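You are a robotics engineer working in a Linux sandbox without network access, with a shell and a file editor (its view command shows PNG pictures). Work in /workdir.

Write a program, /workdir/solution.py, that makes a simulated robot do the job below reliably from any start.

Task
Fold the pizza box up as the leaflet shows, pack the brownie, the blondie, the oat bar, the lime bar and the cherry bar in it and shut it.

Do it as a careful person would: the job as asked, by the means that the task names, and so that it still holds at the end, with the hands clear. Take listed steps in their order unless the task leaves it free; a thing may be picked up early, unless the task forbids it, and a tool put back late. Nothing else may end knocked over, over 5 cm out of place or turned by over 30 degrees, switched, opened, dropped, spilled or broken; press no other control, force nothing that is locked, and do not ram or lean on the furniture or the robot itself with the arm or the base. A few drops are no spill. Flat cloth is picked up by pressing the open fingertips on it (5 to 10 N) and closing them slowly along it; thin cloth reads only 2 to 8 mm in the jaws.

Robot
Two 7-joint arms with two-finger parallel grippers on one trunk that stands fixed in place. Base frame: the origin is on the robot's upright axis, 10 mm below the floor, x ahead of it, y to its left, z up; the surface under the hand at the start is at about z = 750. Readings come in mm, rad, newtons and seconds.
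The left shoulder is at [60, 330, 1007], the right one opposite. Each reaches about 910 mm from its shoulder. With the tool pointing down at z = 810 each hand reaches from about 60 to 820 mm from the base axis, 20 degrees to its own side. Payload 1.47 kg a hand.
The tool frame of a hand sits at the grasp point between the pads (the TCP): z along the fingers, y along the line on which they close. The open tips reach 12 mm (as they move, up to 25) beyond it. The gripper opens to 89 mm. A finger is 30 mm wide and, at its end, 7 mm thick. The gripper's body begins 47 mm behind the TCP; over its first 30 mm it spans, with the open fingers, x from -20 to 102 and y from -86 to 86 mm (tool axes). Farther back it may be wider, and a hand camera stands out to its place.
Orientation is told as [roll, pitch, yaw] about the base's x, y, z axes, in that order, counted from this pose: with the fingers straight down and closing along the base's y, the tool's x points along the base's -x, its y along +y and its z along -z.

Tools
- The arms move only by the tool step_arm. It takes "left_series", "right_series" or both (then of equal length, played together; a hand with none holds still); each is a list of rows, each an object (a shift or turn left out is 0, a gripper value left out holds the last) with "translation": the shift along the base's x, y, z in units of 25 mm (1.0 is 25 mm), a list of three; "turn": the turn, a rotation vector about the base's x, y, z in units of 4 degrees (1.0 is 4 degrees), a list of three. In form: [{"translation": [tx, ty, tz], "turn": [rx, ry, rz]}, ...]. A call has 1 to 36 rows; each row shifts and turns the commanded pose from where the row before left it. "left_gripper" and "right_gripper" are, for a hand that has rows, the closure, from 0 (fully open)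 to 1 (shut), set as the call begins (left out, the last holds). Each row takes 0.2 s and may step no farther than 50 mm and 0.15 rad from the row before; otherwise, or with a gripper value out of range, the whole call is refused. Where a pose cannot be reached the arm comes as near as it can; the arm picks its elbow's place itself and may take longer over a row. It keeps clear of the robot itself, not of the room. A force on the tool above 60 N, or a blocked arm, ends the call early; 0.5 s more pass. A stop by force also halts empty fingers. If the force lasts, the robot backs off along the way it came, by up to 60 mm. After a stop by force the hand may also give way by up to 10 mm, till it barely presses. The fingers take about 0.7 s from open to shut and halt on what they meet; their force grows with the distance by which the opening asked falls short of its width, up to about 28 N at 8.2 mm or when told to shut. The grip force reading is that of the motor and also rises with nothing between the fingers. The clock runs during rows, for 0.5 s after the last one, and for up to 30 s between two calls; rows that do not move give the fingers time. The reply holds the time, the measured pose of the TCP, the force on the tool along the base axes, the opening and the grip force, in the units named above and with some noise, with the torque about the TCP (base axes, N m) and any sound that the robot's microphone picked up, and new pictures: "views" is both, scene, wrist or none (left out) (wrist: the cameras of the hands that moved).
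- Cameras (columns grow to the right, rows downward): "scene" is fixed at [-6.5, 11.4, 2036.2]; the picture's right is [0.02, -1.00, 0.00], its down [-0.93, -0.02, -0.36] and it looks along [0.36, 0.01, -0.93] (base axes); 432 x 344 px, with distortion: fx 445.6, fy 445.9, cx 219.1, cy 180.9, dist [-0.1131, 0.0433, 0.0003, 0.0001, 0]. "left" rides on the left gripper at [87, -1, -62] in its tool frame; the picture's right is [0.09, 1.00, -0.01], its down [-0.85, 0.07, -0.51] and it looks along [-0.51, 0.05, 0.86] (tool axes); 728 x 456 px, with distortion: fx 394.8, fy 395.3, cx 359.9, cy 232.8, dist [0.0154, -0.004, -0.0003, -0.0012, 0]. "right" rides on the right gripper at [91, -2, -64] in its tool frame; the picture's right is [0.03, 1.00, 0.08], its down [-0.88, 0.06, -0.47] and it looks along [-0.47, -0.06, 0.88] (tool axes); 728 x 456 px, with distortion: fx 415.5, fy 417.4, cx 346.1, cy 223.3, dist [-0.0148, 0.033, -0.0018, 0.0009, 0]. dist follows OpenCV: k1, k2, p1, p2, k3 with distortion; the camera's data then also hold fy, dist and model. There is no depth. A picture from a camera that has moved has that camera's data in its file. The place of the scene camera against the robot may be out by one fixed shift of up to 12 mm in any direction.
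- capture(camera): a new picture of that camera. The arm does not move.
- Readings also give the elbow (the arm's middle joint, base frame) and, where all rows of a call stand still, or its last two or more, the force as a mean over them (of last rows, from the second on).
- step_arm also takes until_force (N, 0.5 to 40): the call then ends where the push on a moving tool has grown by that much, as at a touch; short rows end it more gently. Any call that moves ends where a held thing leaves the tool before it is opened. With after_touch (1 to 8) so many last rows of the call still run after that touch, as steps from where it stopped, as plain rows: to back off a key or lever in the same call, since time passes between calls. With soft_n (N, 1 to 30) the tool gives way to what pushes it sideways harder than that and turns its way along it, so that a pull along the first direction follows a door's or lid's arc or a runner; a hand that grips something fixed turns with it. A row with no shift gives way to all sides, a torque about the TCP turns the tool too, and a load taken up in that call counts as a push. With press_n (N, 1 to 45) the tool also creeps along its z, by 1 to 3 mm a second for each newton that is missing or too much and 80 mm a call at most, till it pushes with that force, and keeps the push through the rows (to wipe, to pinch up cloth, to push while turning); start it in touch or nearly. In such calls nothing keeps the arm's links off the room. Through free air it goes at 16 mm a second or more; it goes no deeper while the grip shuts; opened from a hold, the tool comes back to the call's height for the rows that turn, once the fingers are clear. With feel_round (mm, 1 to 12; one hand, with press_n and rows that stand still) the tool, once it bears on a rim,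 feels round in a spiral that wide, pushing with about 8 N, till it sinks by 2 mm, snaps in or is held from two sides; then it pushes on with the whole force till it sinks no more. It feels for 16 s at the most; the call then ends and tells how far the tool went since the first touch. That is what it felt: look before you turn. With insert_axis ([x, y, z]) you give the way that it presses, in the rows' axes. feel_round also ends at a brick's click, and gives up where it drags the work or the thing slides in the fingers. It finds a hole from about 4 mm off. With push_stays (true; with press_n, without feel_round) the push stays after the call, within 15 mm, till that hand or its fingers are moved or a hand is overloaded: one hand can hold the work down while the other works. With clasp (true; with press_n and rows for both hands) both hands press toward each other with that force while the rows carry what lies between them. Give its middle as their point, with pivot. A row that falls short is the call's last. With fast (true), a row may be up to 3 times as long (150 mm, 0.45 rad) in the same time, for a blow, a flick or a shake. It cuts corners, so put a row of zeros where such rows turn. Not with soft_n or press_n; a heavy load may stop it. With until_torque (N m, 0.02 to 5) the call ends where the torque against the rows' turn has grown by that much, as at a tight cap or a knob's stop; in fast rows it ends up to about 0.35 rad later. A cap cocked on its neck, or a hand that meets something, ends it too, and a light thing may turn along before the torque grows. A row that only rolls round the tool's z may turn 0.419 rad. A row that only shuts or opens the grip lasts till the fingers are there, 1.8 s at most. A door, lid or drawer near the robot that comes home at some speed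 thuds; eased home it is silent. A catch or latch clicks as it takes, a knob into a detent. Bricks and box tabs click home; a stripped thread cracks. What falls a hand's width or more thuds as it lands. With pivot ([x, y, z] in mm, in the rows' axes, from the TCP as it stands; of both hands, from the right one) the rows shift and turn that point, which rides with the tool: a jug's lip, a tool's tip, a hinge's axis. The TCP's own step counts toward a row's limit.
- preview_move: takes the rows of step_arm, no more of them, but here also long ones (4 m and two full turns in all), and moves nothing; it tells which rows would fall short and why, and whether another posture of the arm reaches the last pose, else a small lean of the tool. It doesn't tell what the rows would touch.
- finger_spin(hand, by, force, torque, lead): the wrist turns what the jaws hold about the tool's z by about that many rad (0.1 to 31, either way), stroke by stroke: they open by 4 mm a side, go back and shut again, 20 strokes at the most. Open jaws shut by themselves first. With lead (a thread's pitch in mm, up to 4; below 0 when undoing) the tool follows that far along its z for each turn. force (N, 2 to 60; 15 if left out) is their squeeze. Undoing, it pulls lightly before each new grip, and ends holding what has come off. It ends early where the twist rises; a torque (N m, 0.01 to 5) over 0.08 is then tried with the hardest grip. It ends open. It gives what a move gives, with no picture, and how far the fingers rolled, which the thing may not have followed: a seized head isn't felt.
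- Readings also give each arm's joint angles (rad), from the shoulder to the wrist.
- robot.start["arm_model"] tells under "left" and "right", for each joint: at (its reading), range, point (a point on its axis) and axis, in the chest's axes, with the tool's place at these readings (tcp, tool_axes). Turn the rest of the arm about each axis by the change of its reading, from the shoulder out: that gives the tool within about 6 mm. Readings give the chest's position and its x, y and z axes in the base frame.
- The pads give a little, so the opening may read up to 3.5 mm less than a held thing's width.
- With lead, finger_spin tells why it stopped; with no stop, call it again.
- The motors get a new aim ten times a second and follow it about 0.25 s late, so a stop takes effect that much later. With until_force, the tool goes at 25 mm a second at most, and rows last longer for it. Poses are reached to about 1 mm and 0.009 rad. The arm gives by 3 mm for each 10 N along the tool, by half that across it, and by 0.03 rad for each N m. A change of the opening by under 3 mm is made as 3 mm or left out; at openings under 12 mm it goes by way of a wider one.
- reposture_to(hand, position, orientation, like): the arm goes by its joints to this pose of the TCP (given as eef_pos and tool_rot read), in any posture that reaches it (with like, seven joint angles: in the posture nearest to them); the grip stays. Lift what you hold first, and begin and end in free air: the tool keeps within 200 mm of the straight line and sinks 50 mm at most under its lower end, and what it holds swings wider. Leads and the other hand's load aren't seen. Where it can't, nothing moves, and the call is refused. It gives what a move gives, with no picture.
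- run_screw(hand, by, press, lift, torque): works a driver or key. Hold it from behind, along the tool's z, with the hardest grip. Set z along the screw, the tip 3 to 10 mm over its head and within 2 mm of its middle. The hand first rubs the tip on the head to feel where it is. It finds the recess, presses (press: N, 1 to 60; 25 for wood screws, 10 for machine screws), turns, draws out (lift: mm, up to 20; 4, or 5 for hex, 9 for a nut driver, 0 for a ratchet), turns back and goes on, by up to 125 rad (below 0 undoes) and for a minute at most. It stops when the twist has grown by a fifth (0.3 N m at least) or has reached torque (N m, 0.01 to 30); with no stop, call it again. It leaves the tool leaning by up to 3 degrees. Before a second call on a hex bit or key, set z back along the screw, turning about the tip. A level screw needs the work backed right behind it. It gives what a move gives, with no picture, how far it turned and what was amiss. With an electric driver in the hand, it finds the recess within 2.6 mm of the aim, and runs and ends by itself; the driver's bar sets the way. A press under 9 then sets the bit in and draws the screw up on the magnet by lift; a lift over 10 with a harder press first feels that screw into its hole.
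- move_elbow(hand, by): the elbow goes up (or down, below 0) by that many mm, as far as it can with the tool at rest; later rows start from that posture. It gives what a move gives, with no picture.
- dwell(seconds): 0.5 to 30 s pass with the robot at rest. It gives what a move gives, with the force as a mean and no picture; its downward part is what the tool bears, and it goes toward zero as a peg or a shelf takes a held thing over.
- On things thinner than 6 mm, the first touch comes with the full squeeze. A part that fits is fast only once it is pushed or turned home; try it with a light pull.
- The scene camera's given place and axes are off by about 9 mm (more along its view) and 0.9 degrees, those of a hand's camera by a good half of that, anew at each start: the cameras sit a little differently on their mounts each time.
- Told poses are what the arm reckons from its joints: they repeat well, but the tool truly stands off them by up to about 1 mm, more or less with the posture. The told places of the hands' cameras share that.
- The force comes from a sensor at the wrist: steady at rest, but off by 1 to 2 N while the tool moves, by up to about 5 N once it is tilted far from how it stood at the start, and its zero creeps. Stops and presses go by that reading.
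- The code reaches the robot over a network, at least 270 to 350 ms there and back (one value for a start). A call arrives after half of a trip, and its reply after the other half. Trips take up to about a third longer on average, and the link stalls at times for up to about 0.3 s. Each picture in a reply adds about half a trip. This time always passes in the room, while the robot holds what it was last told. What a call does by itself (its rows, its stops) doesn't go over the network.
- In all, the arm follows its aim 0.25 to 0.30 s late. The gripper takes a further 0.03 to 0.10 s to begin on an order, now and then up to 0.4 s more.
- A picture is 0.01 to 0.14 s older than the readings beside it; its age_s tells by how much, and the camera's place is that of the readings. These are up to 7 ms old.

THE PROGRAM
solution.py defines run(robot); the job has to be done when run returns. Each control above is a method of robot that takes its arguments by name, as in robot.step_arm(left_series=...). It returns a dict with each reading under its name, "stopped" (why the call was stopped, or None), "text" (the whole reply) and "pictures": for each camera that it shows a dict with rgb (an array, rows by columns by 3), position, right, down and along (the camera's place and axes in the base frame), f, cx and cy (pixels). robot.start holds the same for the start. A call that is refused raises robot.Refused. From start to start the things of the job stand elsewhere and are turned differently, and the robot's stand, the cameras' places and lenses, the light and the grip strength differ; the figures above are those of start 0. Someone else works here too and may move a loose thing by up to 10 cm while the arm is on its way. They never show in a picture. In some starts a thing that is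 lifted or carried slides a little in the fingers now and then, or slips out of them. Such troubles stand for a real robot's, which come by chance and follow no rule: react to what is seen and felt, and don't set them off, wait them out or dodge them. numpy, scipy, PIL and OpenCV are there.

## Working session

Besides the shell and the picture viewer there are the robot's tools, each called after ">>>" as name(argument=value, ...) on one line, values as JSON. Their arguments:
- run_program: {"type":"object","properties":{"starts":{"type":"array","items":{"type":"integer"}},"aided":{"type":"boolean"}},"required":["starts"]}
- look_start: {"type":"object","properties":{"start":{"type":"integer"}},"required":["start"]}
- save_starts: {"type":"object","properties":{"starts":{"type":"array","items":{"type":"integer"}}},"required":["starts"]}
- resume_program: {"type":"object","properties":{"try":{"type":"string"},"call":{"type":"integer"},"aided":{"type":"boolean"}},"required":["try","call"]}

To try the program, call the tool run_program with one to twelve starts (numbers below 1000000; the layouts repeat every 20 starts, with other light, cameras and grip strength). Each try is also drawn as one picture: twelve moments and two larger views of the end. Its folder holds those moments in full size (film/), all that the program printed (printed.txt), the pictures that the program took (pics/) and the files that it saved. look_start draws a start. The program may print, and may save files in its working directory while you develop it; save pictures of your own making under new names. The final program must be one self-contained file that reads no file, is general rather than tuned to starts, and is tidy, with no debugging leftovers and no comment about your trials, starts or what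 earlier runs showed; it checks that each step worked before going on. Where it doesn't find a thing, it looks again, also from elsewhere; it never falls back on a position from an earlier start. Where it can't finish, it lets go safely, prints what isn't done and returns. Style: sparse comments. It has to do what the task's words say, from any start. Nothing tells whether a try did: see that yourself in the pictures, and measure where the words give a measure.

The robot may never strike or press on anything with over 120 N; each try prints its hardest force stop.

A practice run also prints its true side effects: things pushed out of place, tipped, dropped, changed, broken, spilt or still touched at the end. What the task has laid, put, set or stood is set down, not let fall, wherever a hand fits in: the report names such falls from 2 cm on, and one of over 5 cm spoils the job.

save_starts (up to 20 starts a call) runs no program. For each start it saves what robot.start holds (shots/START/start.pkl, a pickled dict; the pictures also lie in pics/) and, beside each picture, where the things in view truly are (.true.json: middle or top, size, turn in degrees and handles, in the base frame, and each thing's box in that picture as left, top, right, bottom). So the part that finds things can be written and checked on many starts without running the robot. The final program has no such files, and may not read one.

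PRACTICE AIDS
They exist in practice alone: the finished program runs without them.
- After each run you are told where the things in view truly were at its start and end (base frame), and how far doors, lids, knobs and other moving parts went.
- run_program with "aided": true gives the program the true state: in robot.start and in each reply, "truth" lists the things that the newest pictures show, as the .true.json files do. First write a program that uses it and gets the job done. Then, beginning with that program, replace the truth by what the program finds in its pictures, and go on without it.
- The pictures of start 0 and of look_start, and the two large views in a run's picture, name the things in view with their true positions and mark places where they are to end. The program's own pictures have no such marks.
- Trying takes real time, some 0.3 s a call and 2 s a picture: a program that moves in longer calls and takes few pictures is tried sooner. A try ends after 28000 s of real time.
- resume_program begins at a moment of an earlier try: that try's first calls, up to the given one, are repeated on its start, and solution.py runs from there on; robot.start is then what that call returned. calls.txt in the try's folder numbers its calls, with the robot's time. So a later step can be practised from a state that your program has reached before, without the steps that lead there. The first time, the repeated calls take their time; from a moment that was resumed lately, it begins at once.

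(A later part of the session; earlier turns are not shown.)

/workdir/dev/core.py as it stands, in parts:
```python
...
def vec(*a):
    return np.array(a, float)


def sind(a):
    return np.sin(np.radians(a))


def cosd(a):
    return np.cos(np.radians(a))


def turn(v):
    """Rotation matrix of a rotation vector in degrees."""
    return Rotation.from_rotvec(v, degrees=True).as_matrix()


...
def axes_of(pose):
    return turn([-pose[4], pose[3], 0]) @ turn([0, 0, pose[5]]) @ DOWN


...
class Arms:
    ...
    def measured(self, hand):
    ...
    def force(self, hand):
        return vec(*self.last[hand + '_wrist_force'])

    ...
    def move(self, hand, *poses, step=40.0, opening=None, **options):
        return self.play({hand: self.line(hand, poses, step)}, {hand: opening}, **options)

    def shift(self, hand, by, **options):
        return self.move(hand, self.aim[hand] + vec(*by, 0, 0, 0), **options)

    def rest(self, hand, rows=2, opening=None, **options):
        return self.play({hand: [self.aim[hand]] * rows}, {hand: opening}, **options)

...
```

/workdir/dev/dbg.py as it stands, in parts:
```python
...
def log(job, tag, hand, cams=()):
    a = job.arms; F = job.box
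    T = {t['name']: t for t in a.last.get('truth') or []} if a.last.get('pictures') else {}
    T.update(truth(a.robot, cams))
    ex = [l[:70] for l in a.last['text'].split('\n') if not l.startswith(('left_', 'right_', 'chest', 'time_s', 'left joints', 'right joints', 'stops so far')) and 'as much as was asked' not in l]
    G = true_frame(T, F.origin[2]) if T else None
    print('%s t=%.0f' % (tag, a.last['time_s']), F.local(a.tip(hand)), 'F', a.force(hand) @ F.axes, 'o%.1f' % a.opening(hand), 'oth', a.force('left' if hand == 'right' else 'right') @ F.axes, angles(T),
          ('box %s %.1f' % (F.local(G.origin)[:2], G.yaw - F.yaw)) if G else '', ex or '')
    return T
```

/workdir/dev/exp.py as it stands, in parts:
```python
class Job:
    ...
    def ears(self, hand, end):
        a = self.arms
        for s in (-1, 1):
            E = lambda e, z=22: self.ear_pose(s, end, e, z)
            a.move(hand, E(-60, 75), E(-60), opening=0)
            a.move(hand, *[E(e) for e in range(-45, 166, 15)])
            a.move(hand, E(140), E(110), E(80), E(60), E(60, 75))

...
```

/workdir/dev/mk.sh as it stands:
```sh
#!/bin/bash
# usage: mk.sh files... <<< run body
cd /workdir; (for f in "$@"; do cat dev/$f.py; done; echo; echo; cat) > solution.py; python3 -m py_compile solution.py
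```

View /workdir/v/b.png

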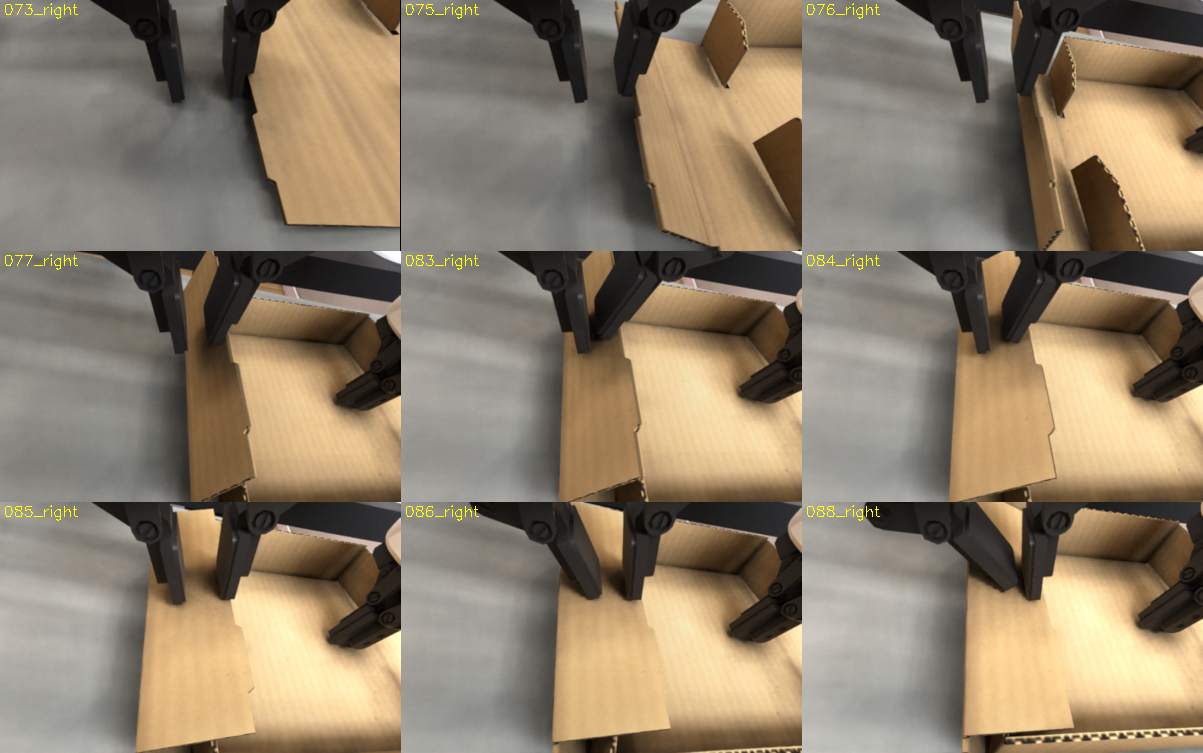

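```bash
cd /workdir
dev/mk.sh core dbg exp <<'EOF'
def run(robot):
    j = Job(robot, 733); a = j.arms; A, B = j.A, j.B; F = j.box
    w = 52
    def Q(y, z, lean=0, spin=0, w=w, x=15):
        # the leading corner of the far finger
        o = turn([0, 0, spin])[:2, :2] @ vec(w / 2 + 5, 15)
        return F.pose((x, y, z), -270 + spin, (0, -lean), w, o)
    a.move(A, Q(-203, 20, x=31), Q(-201, 2, x=31), opening=w, views='wrist'); log(j, 'ready', A)
    for ts in ((6, 10, 16, 22, 30), (40, 50, 60), (70, 80, 90)):
        a.move(A, *[Q(-91.5 - 94 * cosd(t), 94 * sind(t) - 7, x=31) for t in ts], views='wrist'); log(j, 'raise%d' % ts[-1], A)
    C = lambda p, r=38: (-90 + r * sind(p) - 1.5 * cosd(p), 56 + r * cosd(p) + 1.5 * sind(p))
    a.move(A, Q(-78, 87, x=31), Q(*C(45), x=31), step=8, views='wrist'); log(j, 'psi45', A)
    a.move(A, Q(*C(55), x=31), Q(*C(65), x=31), step=8, views='wrist'); log(j, 'psi65', A)
    a.move(A, *[Q(*C(65), s / 9, s, x=31 - s / 2) for s in range(0, 91, 6)], views='wrist'); log(j, 'spun', A)
    a.move(A, *[Q(*C(p), l, 90, x=-15) for p, l in ((68, 17), (72, 24), (78, 30), (84, 30))], views='wrist'); log(j, 'lean', A)
    def S(p, lean):
        y, z = C(p, 34); w = (y + 93.5) / cosd(lean)
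        return F.pose((0, y, z), -180, (0, -lean), w, (0, w / 2)), w
    for p, lean in ((88, 28), (110, 20), (130, 12), (145, 6), (158, 0)):
        pose, w = S(p, lean)
        a.move(A, pose, opening=w, step=4, views='wrist'); log(j, 'psi%d' % p, A)
        if a.force(A)[2] > 15: break
EOF
```

```text
(no output)
```

>>> resume_program(try="029_start6", call=52, aided=true)

```text
start 6: the program ran to its end; ended at 143 s after 16 calls; force stops 0; side effects: bake box is still touched; bake box front is still touched; bake box inner is still touched; picture: runs/031_start6/film.png
truly, at the start (base frame, mm): pizza box middle [460.0, -27.0, 734.0], turned 0.0 degrees; brownie middle [668.0, -16.0, 755.0], turned -3.0 degrees; pizza box inside top [460.0, -25.0, 736.0], turned 0.0 degrees; blondie middle [692.0, -168.0, 755.0], turned 16.0 degrees; oat bar middle [666.0, 146.0, 755.0], turned 142.0 degrees; lime bar middle [681.0, 62.0, 756.0], turned 172.0 degrees; cherry bar middle [694.0, -77.0, 756.0], turned 20.0 degrees; pizza box right lid wing middle [563.0, 202.0, 734.0], turned to 0.0 degrees (shut 90.0, open 0.0); pizza box lid middle [462.0, 199.0, 734.0], turned to 0.0 degrees (shut 90.0, open 0.0); pizza box right back ear middle [572.0, 87.0, 734.0], turned to 0.0 degrees (shut 90.0, open 0.0); pizza box back wall middle [461.0, 89.0, 734.0], turned to -0.0 degrees (shut 90.0, open 0.0); pizza box lid flap middle [463.0, 305.0, 734.0], turned to 0.0 degrees (shut 90.0, open 0.0); pizza box left lid wing middle [362.0, 203.0, 734.0], turned to 0.0 degrees (shut 90.0, open 0.0); pizza box inner wall middle [459.0, -197.0, 734.0], turned to 0.0 degrees (shut 90.0, open 0.0); pizza box left back ear middle [351.0, 89.0, 734.0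], turned to 0.0 degrees (shut 90.0, open 0.0); pizza box wall top middle [459.0, -170.0, 734.0], turned to -0.0 degrees (shut 90.0, open 0.0)
truly, at the end (base frame, mm): pizza box middle [463.0, -25.0, 734.0], turned 1.0 degrees; brownie middle [668.0, -16.0, 755.0], turned -3.0 degrees; pizza box inside top [463.0, -23.0, 736.0], turned 1.0 degrees; blondie middle [692.0, -168.0, 755.0], turned 16.0 degrees; oat bar middle [666.0, 146.0, 755.0], turned 142.0 degrees; lime bar middle [681.0, 62.0, 756.0], turned 172.0 degrees; cherry bar middle [694.0, -77.0, 756.0], turned 20.0 degrees; pizza box wall top middle [463.0, -115.0, 785.0], turned to 27.8 degrees (shut 90.0, open 0.0); pizza box inner wall middle [463.0, -99.0, 769.0], turned to 114.9 degrees (shut 90.0, open 0.0); pizza box front wall middle [463.0, -117.0, 758.0], turned to 89.4 degrees (shut 90.0, open 0.0); pizza box back wall middle [461.0, 91.0, 734.0], turned to 0.0 degrees (shut 90.0, open 0.0); pizza box right front ear middle [523.0, -113.0, 761.0], turned to 89.5 degrees (shut 90.0, open 0.0); pizza box left front ear middle [405.0, -114.0, 760.0], turned to 89.5 degrees (shut 90.0, open 0.0); pizza box left back ear middle [400.0, 66.0, 760.0], turned to 83.7 degrees (shut 90.0, open 0.0); pizza box right back ear middle [524.0, 68.0, 760.0], turned to 82.0 degrees (shut 90.0, open 0.0); pizza box left side middle [374.0, -26.0, 758.0], turned to 86.2 degrees (shut 90.0, open 0.0)
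truly, parts that move: pizza box right lid wing turns from 90 (shut) to 0 (open) degrees: 0 at the start, 0 to 0 on the way, 0 at the end; pizza box lid turns from 90 (shut) to 0 (open) degrees: 0 at the start, 0 to 0 on the way, -0 at the end; pizza box right back ear turns from 90 (shut) to 0 (open) degrees: 0 at the start, 0 to 82 on the way, 82 at the end; pizza box back wall turns from 90 (shut) to 0 (open) degrees: -0 at the start, -0 to -0 on the way, 0 at the end; pizza box lid flap turns from 90 (shut) to 0 (open) degrees: 0 at the start, 0 to 0 on the way, 0 at the end; pizza box left lid wing turns from 90 (shut) to 0 (open) degrees: 0 at the start, 0 to 0 on the way, 0 at the end; pizza box inner wall turns from 90 (shut) to 0 (open) degrees: 0 at the start, 0 to 114.9 on the way, 114.9 at the end; pizza box left back ear turns from 90 (shut) to 0 (open) degrees: 0 at the start, 0 to 83.7 on the way, 83.7 at the end
ready t=120 [   0.4 -215.9    1.5] F [ 0.2 -0.  -0.1] o52.1 oth [-2.6 -0.1 42.5] Ls=86.6 Rs=82.6 Rfe=83.3 Lbe=83.7 Rbe=82.0 iw=15.4 box [0. 0.] 0.0 
raise30 t=122 [   0.1 -189.    39.8] F [-1.1 -2.6  0.1] o52.1 oth [-2.6  0.6 43. ] Ls=86.6 Rs=82.6 Rfe=83.3 Lbe=83.7 Rbe=82.0 fw=9.8 wt=11.4 iw=33.8 box [0. 0.] 0.0 
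raise60 t=124 [   0.1 -154.    74.4] F [-0.2 -2.6  0.8] o52.4 oth [-2.7  0.4 43. ] Ls=86.6 Rs=82.6 Rfe=83.3 Lbe=83.7 Rbe=82.0 fw=38.9 wt=12.1 iw=33.3 box [0. 0.] 0.0 
raise90 t=125 [   0.2 -106.6   87.1] F [-0.4 -1.8  1.5] o52.4 oth [-2.6  0.4 42.5] Ls=86.4 Lfe=87.5 Rfe=86.1 Lbe=83.7 Rbe=82.0 fw=73.0 wt=11.2 iw=31.9 box [ 0.2 -0.1] -0.1 
psi45 t=127 [  0.2 -79.2  83.8] F [-0.3 -2.4  1.1] o52.4 oth [-2.6  0.7 42.6] Ls=86.3 Lfe=90.2 Rfe=91.2 Lbe=83.7 Rbe=82.0 fw=90.6 wt=12.0 iw=32.0 box [ 0.2 -0.1] -0.1 
psi65 t=128 [  0.6 -71.   75. ] F [-1.5 -1.7  3.3] o52.4 oth [-2.6  0.4 42.9] Ls=86.3 Lfe=90.4 Rfe=92.0 Lbe=83.7 Rbe=82.0 fw=90.6 wt=19.0 iw=42.2 box [ 0.2 -0.1] -0.1 
spun t=133 [  2.4 -86.8  69.8] F [ 1.4 -0.4  2.8] o52.4 oth [-2.4  0.6 42.9] Ls=86.3 Lfe=90.4 Rfe=92.0 Lbe=83.7 Rbe=82.0 fw=90.5 wt=19.3 iw=41.7 box [ 0.2 -0.1] -0.1 
lean t=135 [  1.3 -78.7  48.1] F [ 1.3 -1.1  4.3] o52.9 oth [-2.5  0.9 43. ] Ls=86.3 Lfe=90.7 Rfe=92.7 Lbe=83.7 Rbe=82.0 fw=90.6 wt=24.9 iw=55.9 box [ 0.2 -0.1] -0.1 
psi88 t=136 [  0.6 -74.3  50.3] F [-0.2 -1.2  3.1] o42.9 oth [-2.4  0.7 43.2] Ls=86.3 Lfe=90.4 Rfe=92.5 Lbe=83.7 Rbe=82.0 fw=90.5 wt=24.1 iw=58.3 box [ 0.2 -0.1] -0.1 
psi110 t=138 [  0.2 -74.4  40.8] F [-0.1 -0.1  3.7] o38.3 oth [-2.3  0.6 42.9] Ls=86.3 Lfe=90.5 Rfe=92.7 Lbe=83.7 Rbe=82.0 fw=90.5 wt=25.3 iw=79.5 box [ 0.2 -0.1] -0.1 
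psi130 t=139 [  1.2 -76.   37.6] F [-1.9 -0.1  9.5] o32.7 oth [-2.4  0.6 42.9] Ls=86.2 Lfe=90.5 Rfe=91.8 Lbe=83.7 Rbe=82.0 fw=90.5 wt=22.8 iw=94.6 box [ 0.2 -0.1] -0.1 
psi145 t=141 [  1.4 -78.9  33.7] F [-2.5  0.  11.5] o28.9 oth [-2.2  0.8 43. ] Ls=86.2 Lfe=89.5 Rfe=89.5 Lbe=83.7 Rbe=82.0 fw=89.1 wt=23.4 iw=107.2 box [ 0.2 -0.1] -0.1 
psi158 t=142 [  1.4 -80.6  31.6] F [-2.3  2.5 11. ] o24.8 oth [-2.3  0.7 43.2] Ls=86.2 Lfe=89.5 Rfe=89.5 Lbe=83.7 Rbe=82.0 fw=89.3 wt=26.9 iw=113.8 box [ 0.2 -0.1] -0.1
```

```bash
cd /workdir && tail -1 runs/031_start6/calls.txt; dev/mk.sh core dbg exp <<'EOF'
def run(robot):
    j = Job(robot, 733); a = j.arms; A, B = j.A, j.B; F = j.box
    Q = lambda z, w: F.pose((0, -93.3, z), -180, (0, 0), w, (0, -w / 2))
    a.aim[A] = Q(25, 17.6)
    for z, w, o in ((22, 17, 14), (19, 13, 10), (16, 10, 5), (12, 10, 0)):
        a.move(A, Q(z, w), opening=o, step=1.5, views='wrist'); log(j, 'z%d' % z, A)
    a.rest(A, opening=24, views='both'); log(j, 'open', A)
    a.rest(A, opening=60, views='both'); log(j, 'open', A)
EOF
```

```text
68 142.4 s step_arm
```

>>> resume_program(try="031_start6", call=68, aided=true)

```text
start 6: the program ran to its end; ended at 157 s after 9 calls; force stops 0; side effects: bake box is still touched; bake box inner is still touched; picture: runs/032_start6/film.png
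truly, at the start (base frame, mm): pizza box middle [460.0, -27.0, 734.0], turned 0.0 degrees; brownie middle [668.0, -16.0, 755.0], turned -3.0 degrees; pizza box inside top [460.0, -25.0, 736.0], turned 0.0 degrees; blondie middle [692.0, -168.0, 755.0], turned 16.0 degrees; oat bar middle [666.0, 146.0, 755.0], turned 142.0 degrees; lime bar middle [681.0, 62.0, 756.0], turned 172.0 degrees; cherry bar middle [694.0, -77.0, 756.0], turned 20.0 degrees; pizza box right lid wing middle [563.0, 202.0, 734.0], turned to 0.0 degrees (shut 90.0, open 0.0); pizza box lid middle [462.0, 199.0, 734.0], turned to 0.0 degrees (shut 90.0, open 0.0); pizza box right back ear middle [572.0, 87.0, 734.0], turned to 0.0 degrees (shut 90.0, open 0.0); pizza box back wall middle [461.0, 89.0, 734.0], turned to -0.0 degrees (shut 90.0, open 0.0); pizza box lid flap middle [463.0, 305.0, 734.0], turned to 0.0 degrees (shut 90.0, open 0.0); pizza box left lid wing middle [362.0, 203.0, 734.0], turned to 0.0 degrees (shut 90.0, open 0.0); pizza box inner wall middle [459.0, -197.0, 734.0], turned to 0.0 degrees (shut 90.0, open 0.0); pizza box left back ear middle [351.0, 89.0, 734.0], turned to 0.0 degrees (shut 90.0, open 0.0); pizza box wall top middle [459.0, -170.0, 734.0], turned to -0.0 degrees (shut 90.0, open 0.0)
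truly, at the end (base frame, mm): pizza box middle [463.0, -25.0, 734.0], turned 1.0 degrees; brownie middle [668.0, -16.0, 755.0], turned -3.0 degrees; pizza box inside top [463.0, -23.0, 736.0], turned 1.0 degrees; blondie middle [692.0, -168.0, 755.0], turned 16.0 degrees; oat bar middle [666.0, 146.0, 755.0], turned 142.0 degrees; lime bar middle [681.0, 62.0, 756.0], turned 172.0 degrees; cherry bar middle [694.0, -77.0, 756.0], turned 20.0 degrees; pizza box wall top middle [464.0, -118.0, 785.0], turned to 41.7 degrees (shut 90.0, open 0.0); pizza box inner wall middle [463.0, -99.0, 771.0], turned to 97.2 degrees (shut 90.0, open 0.0); pizza box front wall middle [464.0, -118.0, 758.0], turned to 85.9 degrees (shut 90.0, open 0.0); pizza box right front ear middle [522.0, -113.0, 759.0], turned to 89.2 degrees (shut 90.0, open 0.0); pizza box left front ear middle [405.0, -114.0, 759.0], turned to 89.2 degrees (shut 90.0, open 0.0); pizza box back wall middle [461.0, 91.0, 734.0], turned to 0.0 degrees (shut 90.0, open 0.0); pizza box left back ear middle [401.0, 66.0, 759.0], turned to 83.7 degrees (shut 90.0, open 0.0); pizza box right back ear middle [523.0, 68.0, 759.0], turned to 82.0 degrees (shut 90.0, open 0.0); pizza box left side middle [375.0, -26.0, 758.0], turned to 87.6 degrees (shut 90.0, open 0.0)
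truly, parts that move: pizza box right lid wing turns from 90 (shut) to 0 (open) degrees: 0 at the start, 0 to 0 on the way, 0 at the end; pizza box lid turns from 90 (shut) to 0 (open) degrees: 0 at the start, 0 to 0 on the way, 0 at the end; pizza box right back ear turns from 90 (shut) to 0 (open) degrees: 0 at the start, 0 to 82 on the way, 82 at the end; pizza box back wall turns from 90 (shut) to 0 (open) degrees: -0 at the start, -0 to -0 on the way, 0 at the end; pizza box lid flap turns from 90 (shut) to 0 (open) degrees: 0 at the start, 0 to 0 on the way, 0 at the end; pizza box left lid wing turns from 90 (shut) to 0 (open) degrees: 0 at the start, 0 to 0 on the way, 0 at the end; pizza box inner wall turns from 90 (shut) to 0 (open) degrees: 0 at the start, 0 to 123.9 on the way, 97.2 at the end; pizza box left back ear turns from 90 (shut) to 0 (open) degrees: 0 at the start, 0 to 83.7 on the way, 83.7 at the end
z22 t=146 [  1.5 -83.5  26.4] F [-0.9 -1.2  8.5] o18.1 oth [-2.1  0.4 42.7] Ls=86.6 Lfe=89.9 Rfe=89.9 Lbe=83.7 Rbe=82.0 fw=90.4 wt=33.5 iw=123.9 box [0. 0.] 0.0 
z19 t=148 [  1.6 -85.2  23.7] F [-1.2 -1.4  9.6] o14.3 oth [-2.2  0.7 42.7] Ls=87.1 Lfe=89.9 Rfe=89.9 Lbe=83.7 Rbe=82.0 fw=90.5 wt=44.6 iw=122.9 box [0.2 0.1] 0.2 
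z16 t=150 [  1.5 -87.3  20.5] F [-0.5 -1.5  8.9] o10.0 oth [-2.2  0.7 42.7] Ls=87.5 Lfe=90.0 Rfe=90.0 Lbe=83.7 Rbe=82.0 fw=90.6 wt=55.5 iw=121.7 box [0.2 0.1] 0.2 
z12 t=152 [  1.9 -87.7  19.7] F [-3.5 -3.6 17. ] o9.2 oth [-2.   0.6 42.4] Ls=87.7 Lfe=90.0 Rfe=90.0 Lbe=83.7 Rbe=82.0 fw=90.5 wt=59.1 iw=120.3 box [0.2 0.1] 0.2 
open t=154 [  1.5 -87.1  19.6] F [-0.6  2.2  1.3] o24.8 oth [-2.4  1.  42.8] Ls=87.8 Lfe=89.5 Rfe=89.5 Lbe=83.7 Rbe=82.0 fw=89.3 wt=49.0 iw=113.8 box [0.2 0.1] 0.2 
open t=157 [  2.  -88.1  23.7] F [-0.1  2.   0.7] o59.9 oth [-2.2  0.8 42.9] Ls=87.6 Lfe=89.2 Rfe=89.2 Lbe=83.7 Rbe=82.0 fw=85.9 wt=41.7 iw=96.9 box [0.2 0.1] 0.2
```

```bash
cd /workdir && dev/mk.sh core dbg exp <<'EOF'
def run(robot):
    j = Job(robot, 733); a = j.arms; A, B = j.A, j.B; F = j.box
    Q = lambda z, w, x=0, l=0: F.pose((x, -93.3, z), -180, (l, 0), w, (0, -w / 2))
    a.aim[A] = Q(25, 17.6)
    a.move(A, Q(25, 20, 45, 8), opening=20, step=6); log(j, 'shifted', A)
    for z, w, o in ((22, 17, 14), (21, 11, 8)):
        a.move(A, Q(z, w, 45, 8), opening=o, step=1.5, views='wrist'); log(j, 'z%d' % z, A)
    a.shift(B, (0, 0, 95)); a.aim[B] = a.measured(B)
    P = lambda z: F.pose((-58, -88, z), 270, (-8, 0))
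    a.move(B, P(80), P(60), views='both'); log(j, 'over', B)
    for z in (54, 50, 46, 42, 38):
        a.move(B, P(z), step=2, views='wrist'); log(j, 'press%d' % z, B)
    a.move(B, P(70), views='wrist'); log(j, 'off', B)
    a.rest(A, opening=24, views='both'); log(j, 'open', A)
EOF
```

```text
(no output)
```

>>> resume_program(try="031_start6", call=68, aided=true)

```text
start 6: the program ran to its end; ended at 165 s after 15 calls; force stops 0; side effects: bake box inner is still touched; picture: runs/033_start6/film.png
truly, at the start (base frame, mm): pizza box middle [460.0, -27.0, 734.0], turned 0.0 degrees; brownie middle [668.0, -16.0, 755.0], turned -3.0 degrees; pizza box inside top [460.0, -25.0, 736.0], turned 0.0 degrees; blondie middle [692.0, -168.0, 755.0], turned 16.0 degrees; oat bar middle [666.0, 146.0, 755.0], turned 142.0 degrees; lime bar middle [681.0, 62.0, 756.0], turned 172.0 degrees; cherry bar middle [694.0, -77.0, 756.0], turned 20.0 degrees; pizza box right lid wing middle [563.0, 202.0, 734.0], turned to 0.0 degrees (shut 90.0, open 0.0); pizza box lid middle [462.0, 199.0, 734.0], turned to 0.0 degrees (shut 90.0, open 0.0); pizza box right back ear middle [572.0, 87.0, 734.0], turned to 0.0 degrees (shut 90.0, open 0.0); pizza box back wall middle [461.0, 89.0, 734.0], turned to -0.0 degrees (shut 90.0, open 0.0); pizza box lid flap middle [463.0, 305.0, 734.0], turned to 0.0 degrees (shut 90.0, open 0.0); pizza box left lid wing middle [362.0, 203.0, 734.0], turned to 0.0 degrees (shut 90.0, open 0.0); pizza box inner wall middle [459.0, -197.0, 734.0], turned to 0.0 degrees (shut 90.0, open 0.0); pizza box left back ear middle [351.0, 89.0, 734.0], turned to 0.0 degrees (shut 90.0, open 0.0); pizza box wall top middle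 [459.0, -170.0, 734.0], turned to -0.0 degrees (shut 90.0, open 0.0)
truly, at the end (base frame, mm): pizza box middle [464.0, -28.0, 734.0], turned 0.0 degrees; brownie middle [668.0, -16.0, 755.0], turned -3.0 degrees; pizza box inside top [464.0, -27.0, 736.0], turned 0.0 degrees; blondie middle [692.0, -168.0, 755.0], turned 16.0 degrees; oat bar middle [666.0, 146.0, 755.0], turned 142.0 degrees; lime bar middle [681.0, 62.0, 756.0], turned 172.0 degrees; cherry bar middle [694.0, -77.0, 756.0], turned 20.0 degrees; pizza box right front ear middle [523.0, -116.0, 759.0], turned to 89.5 degrees (shut 90.0, open 0.0); pizza box wall top middle [465.0, -118.0, 785.0], turned to 46.1 degrees (shut 90.0, open 0.0); pizza box inner wall middle [464.0, -106.0, 765.0], turned to 111.2 degrees (shut 90.0, open 0.0); pizza box front wall middle [465.0, -120.0, 758.0], turned to 88.9 degrees (shut 90.0, open 0.0); pizza box left front ear middle [406.0, -117.0, 759.0], turned to 89.5 degrees (shut 90.0, open 0.0); pizza box right side middle [552.0, -28.0, 758.0], turned to 87.7 degrees (shut 90.0, open 0.0); pizza box left side middle [377.0, -29.0, 758.0], turned to 87.7 degrees (shut 90.0, open 0.0); pizza box left back ear middle [403.0, 63.0, 759.0], turned to 83.7 degrees (shut 90.0, open 0.0); pizza box right back ear middle [525.0, 64.0, 759.0], turned to 81.9 degrees (shut 90.0, open 0.0)
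truly, parts that move: pizza box right lid wing turns from 90 (shut) to 0 (open) degrees: 0 at the start, 0 to 0 on the way, 0 at the end; pizza box lid turns from 90 (shut) to 0 (open) degrees: 0 at the start, 0 to 0 on the way, 0 at the end; pizza box right back ear turns from 90 (shut) to 0 (open) degrees: 0 at the start, 0 to 82 on the way, 81.9 at the end; pizza box back wall turns from 90 (shut) to 0 (open) degrees: -0 at the start, -0 to -0 on the way, 0 at the end; pizza box lid flap turns from 90 (shut) to 0 (open) degrees: 0 at the start, 0 to 0 on the way, 0 at the end; pizza box left lid wing turns from 90 (shut) to 0 (open) degrees: 0 at the start, 0 to 0 on the way, 0 at the end; pizza box inner wall turns from 90 (shut) to 0 (open) degrees: 0 at the start, 0 to 124.8 on the way, 111.2 at the end; pizza box left back ear turns from 90 (shut) to 0 (open) degrees: 0 at the start, 0 to 83.7 on the way, 83.7 at the end
shifted t=147 [ 43.1 -81.5  25.4] F [-3.5  0.8  2.7] o21.6 oth [-2.5  0.9 43.5]   
z22 t=148 [ 43.7 -83.   24.6] F [-3.6 -0.1  5.4] o18.4 oth [-2.1  0.7 42.8] Ls=86.8 Rs=86.8 Rfe=89.9 Lbe=83.7 Rbe=82.0 fw=90.4 wt=34.3 iw=124.8 box [0.2 0.1] 0.2 
z21 t=150 [ 43.8 -86.   22.5] F [-3.8  0.5  4.1] o12.7 oth [-2.1  0.7 42.6] Ls=87.3 Rs=87.3 Rfe=89.9 Lbe=83.7 Rbe=82.0 fw=90.5 wt=48.2 iw=122.9 box [0.2 0.1] 0.2 
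over t=154 [-47.5 -52.5  78.2] F [0.  0.5 0. ] o0.0 oth [-1.9  1.1  1.3] Ls=87.6 Rs=87.6 Lfe=89.9 Rfe=89.9 Lbe=83.7 Rbe=82.0 fw=90.5 wt=54.2 iw=121.2 box [ 0.7 -0.3] -0.0 ['left hand out of reach, approached as far as the arm can: row 4 (row 4']
press54 t=156 [-47.6 -52.5  72.4] F [ 0.1  0.8 -0.2] o0.0 oth [-2.  -0.2  1.3] Ls=87.7 Rs=87.7 Lfe=89.9 Rfe=89.9 Lbe=83.7 Rbe=82.0 fw=90.5 wt=54.7 iw=120.9 box [ 1.2 -0.5] 0.1 
press50 t=157 [-47.4 -52.6  68.5] F [0.  0.4 0.3] o0.0 oth [-1.  -0.2  0.9] Ls=87.7 Rs=87.7 Lfe=89.9 Rfe=89.9 Lbe=83.7 Rbe=82.0 fw=90.5 wt=54.8 iw=120.9 box [ 1.2 -0.3] 0.1 
press46 t=159 [-47.  -52.2  64.5] F [-0.2  0.4  0.4] o0.0 oth [-0.4 -0.2  0.7] Ls=87.7 Rs=87.7 Lfe=89.9 Rfe=89.9 Lbe=83.7 Rbe=82.0 fw=90.5 wt=54.8 iw=120.8 box [ 1.2 -0.3] 0.1 
press42 t=160 [-46.9 -52.5  60.3] F [-0.1  0.5 -0.1] o0.0 oth [-0.6 -0.2  1. ] Ls=87.7 Rs=87.7 Lfe=89.9 Rfe=89.9 Lbe=83.7 Rbe=82.0 fw=90.5 wt=54.9 iw=120.8 box [ 1.2 -0.3] 0.1 
press38 t=162 [-47.1 -52.6  56. ] F [-0.2  0.5 -0.1] o0.0 oth [-0.5 -0.3  0.9] Ls=87.7 Rs=87.7 Lfe=89.9 Rfe=89.9 Lbe=83.7 Rbe=82.0 fw=90.5 wt=54.9 iw=120.8 box [ 1.2 -0.3] 0.1 
off t=163 [-47.6 -51.8  78.6] F [-0.1  0.9  0. ] o0.0 oth [-0.1 -0.2  0.4] Ls=87.8 Rs=87.7 Lfe=89.9 Rfe=89.9 Lbe=83.7 Rbe=82.0 fw=90.5 wt=55.0 iw=120.8 box [ 1.2 -0.3] 0.1 ['left hand out of reach, approached as far as the arm can: row 1 (row 1']
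open t=165 [ 46.  -86.9  21.4] F [-0.5  1.6  0.9] o24.8 oth [-0.4  0.9  0.1] Ls=87.7 Rs=87.7 Lfe=89.5 Rfe=89.5 Lbe=83.7 Rbe=81.9 fw=88.9 wt=46.1 iw=111.2 box [ 1.7 -3.3] -0.0
```

```bash
cd /workdir && cat >> dev/dbg.py <<'EOF'

def preview(a, hand, *poses):
    rows = []; here = a.aim[hand]
    for pose in poses:
        n = int(abs(pose[5] - here[5]) // 90 + 1)
        for p in [here + (pose - here) * i / n for i in range(1, n + 1)]:
            rows.append({'translation': ((p[:3] - here[:3]) / 25).tolist(), 'turn': (Rotation.from_matrix(axes_of(p) @ axes_of(here).T).as_rotvec(degrees=True) / 4).tolist()}); here = p
    return a.robot.preview_move(**{hand + '_series': rows})
EOF
dev/mk.sh core dbg exp <<'EOF'
def run(robot):
    j = Job(robot, 733); a = j.arms; A, B = j.A, j.B; F = j.box
    for yaw, x, lx, ly in ((270, -58, -8, 0), (270, -58, -15, 0), (270, -58, -22, 0), (270, -58, -8, 10), (270, -58, -8, 20), (270, -58, 0, 20), (270, -70, -12, 8), (270, -20, -15, 25), (270, 10, -10, 35), (270, 45, 0, 45), (0, -58, -12, 0), (0, -20, -25, 0)):
        r = preview(a, B, F.pose((-58, 60, 110), yaw, (lx, ly)), F.pose((x, -88, 56), yaw, (lx, ly)))
        print(yaw, x, lx, ly, r['text'][:330].replace('\n', ' | '))
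    print(r.keys())
EOF
```

```text
(no output)
```

>>> resume_program(try="033_start6", call=75, aided=true)

```text
start 6: the program ran to its end; ended at 158 s after 15 calls; force stops 0; side effects: bake box front is still touched; bake box inner is still touched; picture: runs/034_start6/film.png
truly, at the start (base frame, mm): pizza box middle [460.0, -27.0, 734.0], turned 0.0 degrees; brownie middle [668.0, -16.0, 755.0], turned -3.0 degrees; pizza box inside top [460.0, -25.0, 736.0], turned 0.0 degrees; blondie middle [692.0, -168.0, 755.0], turned 16.0 degrees; oat bar middle [666.0, 146.0, 755.0], turned 142.0 degrees; lime bar middle [681.0, 62.0, 756.0], turned 172.0 degrees; cherry bar middle [694.0, -77.0, 756.0], turned 20.0 degrees; pizza box right lid wing middle [563.0, 202.0, 734.0], turned to 0.0 degrees (shut 90.0, open 0.0); pizza box lid middle [462.0, 199.0, 734.0], turned to 0.0 degrees (shut 90.0, open 0.0); pizza box right back ear middle [572.0, 87.0, 734.0], turned to 0.0 degrees (shut 90.0, open 0.0); pizza box back wall middle [461.0, 89.0, 734.0], turned to -0.0 degrees (shut 90.0, open 0.0); pizza box lid flap middle [463.0, 305.0, 734.0], turned to 0.0 degrees (shut 90.0, open 0.0); pizza box left lid wing middle [362.0, 203.0, 734.0], turned to 0.0 degrees (shut 90.0, open 0.0); pizza box inner wall middle [459.0, -197.0, 734.0], turned to 0.0 degrees (shut 90.0, open 0.0); pizza box left back ear middle [351.0, 89.0, 734.0], turned to 0.0 degrees (shut 90.0, open 0.0); pizza box wall top middle [459.0, -170.0, 734.0], turned to -0.0 degrees (shut 90.0, open 0.0)
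truly, at the end (base frame, mm): pizza box middle [463.0, -25.0, 734.0], turned 1.0 degrees; brownie middle [668.0, -16.0, 755.0], turned -3.0 degrees; pizza box inside top [463.0, -23.0, 736.0], turned 1.0 degrees; blondie middle [692.0, -168.0, 755.0], turned 16.0 degrees; oat bar middle [666.0, 146.0, 755.0], turned 142.0 degrees; lime bar middle [681.0, 62.0, 756.0], turned 172.0 degrees; cherry bar middle [694.0, -77.0, 756.0], turned 20.0 degrees; pizza box right front ear middle [522.0, -113.0, 759.0], turned to 89.9 degrees (shut 90.0, open 0.0); pizza box wall top middle [464.0, -113.0, 784.0], turned to 55.3 degrees (shut 90.0, open 0.0); pizza box inner wall middle [464.0, -109.0, 762.0], turned to 120.7 degrees (shut 90.0, open 0.0); pizza box front wall middle [464.0, -116.0, 758.0], turned to 90.5 degrees (shut 90.0, open 0.0); pizza box left back ear middle [401.0, 66.0, 759.0], turned to 83.7 degrees (shut 90.0, open 0.0); pizza box right side middle [550.0, -24.0, 758.0], turned to 87.7 degrees (shut 90.0, open 0.0); pizza box right back ear middle [523.0, 68.0, 759.0], turned to 82.0 degrees (shut 90.0, open 0.0); pizza box left front ear middle [405.0, -114.0, 759.0], turned to 89.9 degrees (shut 90.0, open 0.0); pizza box back wall middle [462.0, 91.0, 734.0], turned to 0.0 degrees (shut 90.0, open 0.0)
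truly, parts that move: pizza box right lid wing turns from 90 (shut) to 0 (open) degrees: 0 at the start, 0 to 0 on the way, 0 at the end; pizza box lid turns from 90 (shut) to 0 (open) degrees: 0 at the start, 0 to 0 on the way, 0 at the end; pizza box right back ear turns from 90 (shut) to 0 (open) degrees: 0 at the start, 0 to 82 on the way, 82 at the end; pizza box back wall turns from 90 (shut) to 0 (open) degrees: -0 at the start, -0 to -0 on the way, 0 at the end; pizza box lid flap turns from 90 (shut) to 0 (open) degrees: 0 at the start, 0 to 0 on the way, 0 at the end; pizza box left lid wing turns from 90 (shut) to 0 (open) degrees: 0 at the start, 0 to 0 on the way, 0 at the end; pizza box inner wall turns from 90 (shut) to 0 (open) degrees: 0 at the start, 0 to 124.8 on the way, 120.7 at the end; pizza box left back ear turns from 90 (shut) to 0 (open) degrees: 0 at the start, 0 to 83.7 on the way, 83.7 at the end
270 -58 -8 0 every row is in reach
270 -58 -15 0 every row is in reach
270 -58 -22 0 every row is in reach
270 -58 -8 10 every row is in reach
270 -58 -8 20 every row is in reach
270 -58 0 20 every row is in reach
270 -70 -12 8 every row is in reach
270 -20 -15 25 every row is in reach
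270 10 -10 35 every row is in reach
270 45 0 45 every row is in reach
0 -58 -12 0 every row is in reach
0 -20 -25 0 every row is in reach
dict_keys(['stopped', 'text', 'every row is in reach', 'truth', 'pictures'])
```

```bash
cd /workdir && sed -i 's/ex = \[l\[:70\]/ex = [l[:330]/' dev/dbg.py; dev/mk.sh core dbg exp <<'EOF'
def run(robot):
    j = Job(robot, 733); a = j.arms; A, B = j.A, j.B; F = j.box
    P = lambda z: F.pose((-58, -88, z), 270, (-8, 0))
    print(a.last['left_joint angles'], a.last['right_joint angles'])
    a.move(B, P(80), P(60)); log(j, 'over', B); print(a.last['left_joint angles'])
    a.aim[B] = a.measured(B)
    P = lambda z: F.pose((-58, -88, z), 270, (-12, 10), 0, (0, 8))
    a.move(B, P(80), P(60), views='both'); log(j, 'over', B); print(a.last['left_joint angles'])
    a.aim[B] = a.measured(B)
    for z in (52, 47, 42, 37):
        a.move(B, P(z), step=2, views='wrist'); log(j, 'press%d' % z, B)
    a.move(B, P(70), views='wrist'); log(j, 'off', B)
    a.rest(A, opening=24, views='both'); log(j, 'open', A)
EOF
```

```text
(no output)
```

>>> resume_program(try="033_start6", call=75, aided=true)

```text
start 6: the program ran to its end; ended at 167 s after 11 calls; force stops 0; side effects: bake box inner is still touched; picture: runs/035_start6/film.png
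truly, at the start (base frame, mm): pizza box middle [460.0, -27.0, 734.0], turned 0.0 degrees; brownie middle [668.0, -16.0, 755.0], turned -3.0 degrees; pizza box inside top [460.0, -25.0, 736.0], turned 0.0 degrees; blondie middle [692.0, -168.0, 755.0], turned 16.0 degrees; oat bar middle [666.0, 146.0, 755.0], turned 142.0 degrees; lime bar middle [681.0, 62.0, 756.0], turned 172.0 degrees; cherry bar middle [694.0, -77.0, 756.0], turned 20.0 degrees; pizza box right lid wing middle [563.0, 202.0, 734.0], turned to 0.0 degrees (shut 90.0, open 0.0); pizza box lid middle [462.0, 199.0, 734.0], turned to 0.0 degrees (shut 90.0, open 0.0); pizza box right back ear middle [572.0, 87.0, 734.0], turned to 0.0 degrees (shut 90.0, open 0.0); pizza box back wall middle [461.0, 89.0, 734.0], turned to -0.0 degrees (shut 90.0, open 0.0); pizza box lid flap middle [463.0, 305.0, 734.0], turned to 0.0 degrees (shut 90.0, open 0.0); pizza box left lid wing middle [362.0, 203.0, 734.0], turned to 0.0 degrees (shut 90.0, open 0.0); pizza box inner wall middle [459.0, -197.0, 734.0], turned to 0.0 degrees (shut 90.0, open 0.0); pizza box left back ear middle [351.0, 89.0, 734.0], turned to 0.0 degrees (shut 90.0, open 0.0); pizza box wall top middle [459.0, -170.0, 734.0], turned to -0.0 degrees (shut 90.0, open 0.0)
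truly, at the end (base frame, mm): pizza box middle [464.0, -27.0, 734.0], turned 0.0 degrees; brownie middle [668.0, -16.0, 755.0], turned -3.0 degrees; pizza box inside top [464.0, -26.0, 736.0], turned 0.0 degrees; blondie middle [692.0, -168.0, 755.0], turned 16.0 degrees; oat bar middle [666.0, 146.0, 755.0], turned 142.0 degrees; lime bar middle [681.0, 62.0, 756.0], turned 172.0 degrees; cherry bar middle [694.0, -77.0, 756.0], turned 20.0 degrees; pizza box right front ear middle [523.0, -115.0, 759.0], turned to 89.5 degrees (shut 90.0, open 0.0); pizza box wall top middle [465.0, -117.0, 784.0], turned to 49.6 degrees (shut 90.0, open 0.0); pizza box inner wall middle [465.0, -106.0, 765.0], turned to 108.8 degrees (shut 90.0, open 0.0); pizza box front wall middle [465.0, -120.0, 758.0], turned to 88.7 degrees (shut 90.0, open 0.0); pizza box left front ear middle [406.0, -116.0, 759.0], turned to 89.5 degrees (shut 90.0, open 0.0); pizza box right side middle [551.0, -27.0, 758.0], turned to 87.8 degrees (shut 90.0, open 0.0); pizza box left side middle [377.0, -28.0, 758.0], turned to 87.9 degrees (shut 90.0, open 0.0); pizza box right back ear middle [524.0, 65.0, 759.0], turned to 81.9 degrees (shut 90.0, open 0.0); pizza box left back ear middle [403.0, 63.0, 759.0], turned to 83.7 degrees (shut 90.0, open 0.0)
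truly, parts that move: pizza box right lid wing turns from 90 (shut) to 0 (open) degrees: 0 at the start, 0 to 0 on the way, 0 at the end; pizza box lid turns from 90 (shut) to 0 (open) degrees: 0 at the start, 0 to 0 on the way, 0 at the end; pizza box right back ear turns from 90 (shut) to 0 (open) degrees: 0 at the start, 0 to 82 on the way, 81.9 at the end; pizza box back wall turns from 90 (shut) to 0 (open) degrees: -0 at the start, -0 to -0 on the way, 0 at the end; pizza box lid flap turns from 90 (shut) to 0 (open) degrees: 0 at the start, 0 to 0 on the way, 0 at the end; pizza box left lid wing turns from 90 (shut) to 0 (open) degrees: 0 at the start, 0 to 0 on the way, 0 at the end; pizza box inner wall turns from 90 (shut) to 0 (open) degrees: 0 at the start, 0 to 121.7 on the way, 108.8 at the end; pizza box left back ear turns from 90 (shut) to 0 (open) degrees: 0 at the start, 0 to 83.7 on the way, 83.7 at the end
[0.754, 0.216, -0.161, 2.231, 0.33, 0.648, 1.918] [0.747, 0.492, -0.339, 1.969, 0.288, 0.859, 0.216]
over t=155 [-47.2 -50.6  78.2] F [ 0.   1.  -0.1] o0.0 oth [-2.4  0.5  1.8]   ['left hand out of reach, approached as far as the arm can: row 4 (row 4: the arm would meet the other arm; short by 40.0 mm and 0.07 rad)']
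[1.016, 0.337, -0.161, 2.042, 0.024, 0.67, 2.429]
over t=157 [-57.2 -95.5  62.4] F [-0.6  0.3  0.5] o0.0 oth [-1.1  0.5  0.9] Ls=87.7 Rs=87.7 Lfe=89.9 Rfe=89.9 Lbe=83.7 Rbe=82.0 fw=90.5 wt=55.0 iw=120.8 box [ 0.9 -0.4] -0.2 
[1.096, 0.375, -0.168, 2.117, -0.03, 0.393, 2.555]
press52 t=159 [-57.4 -96.7  55.9] F [-1.7  2.7  6.2] o0.0 oth [-0.6 -0.1  0.6] Ls=87.8 Rs=87.8 Lfe=89.9 Rfe=89.9 Lbe=83.7 Rbe=82.0 fw=90.5 wt=55.3 iw=120.5 box [ 0.9 -0.4] -0.2 
press47 t=161 [-57.5 -97.4  55.8] F [-3.3  3.9 12.2] o0.0 oth [ 0.5 -0.7  0. ] Ls=87.8 Rs=87.8 Lfe=89.9 Rfe=89.9 Lbe=83.7 Rbe=82.0 fw=90.5 wt=56.2 iw=120.1 box [ 0.8 -0.9] 0.1 
press42 t=162 [-57.4 -98.2  55.7] F [-5.2  6.4 19.9] o0.0 oth [ 1.2 -2.1  0. ] Ls=87.9 Rs=87.9 Lfe=89.9 Rfe=89.9 Lbe=83.7 Rbe=82.0 fw=90.4 wt=57.5 iw=119.4 box [ 0.8 -0.9] 0.1 
press37 t=164 [-56.9 -99.4  55.5] F [-7.   8.4 27.5] o0.0 oth [ 1.4 -3.4  0. ] Ls=87.9 Rs=87.9 Lfe=89.9 Rfe=89.9 Lbe=83.7 Rbe=82.0 fw=90.4 wt=59.7 iw=118.5 box [ 0.8 -0.9] 0.1 
off t=165 [-58.  -95.6  69.4] F [-0.7  0.9 -0.2] o0.0 oth [-0.5  0.3  0. ] Ls=88.0 Rs=88.0 Lfe=89.9 Rfe=89.9 Lbe=83.7 Rbe=82.0 fw=90.4 wt=60.2 iw=118.3 box [0.3 0.6] 0.2 
open t=167 [ 45.3 -87.1  21.7] F [-0.2  1.8  1.3] o24.8 oth [-0.6  0.3  0.1] Ls=87.9 Rs=87.8 Lfe=89.5 Rfe=89.5 Lbe=83.7 Rbe=81.9 fw=88.7 wt=49.6 iw=108.7 box [ 0.9 -2.4] -0.2
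```

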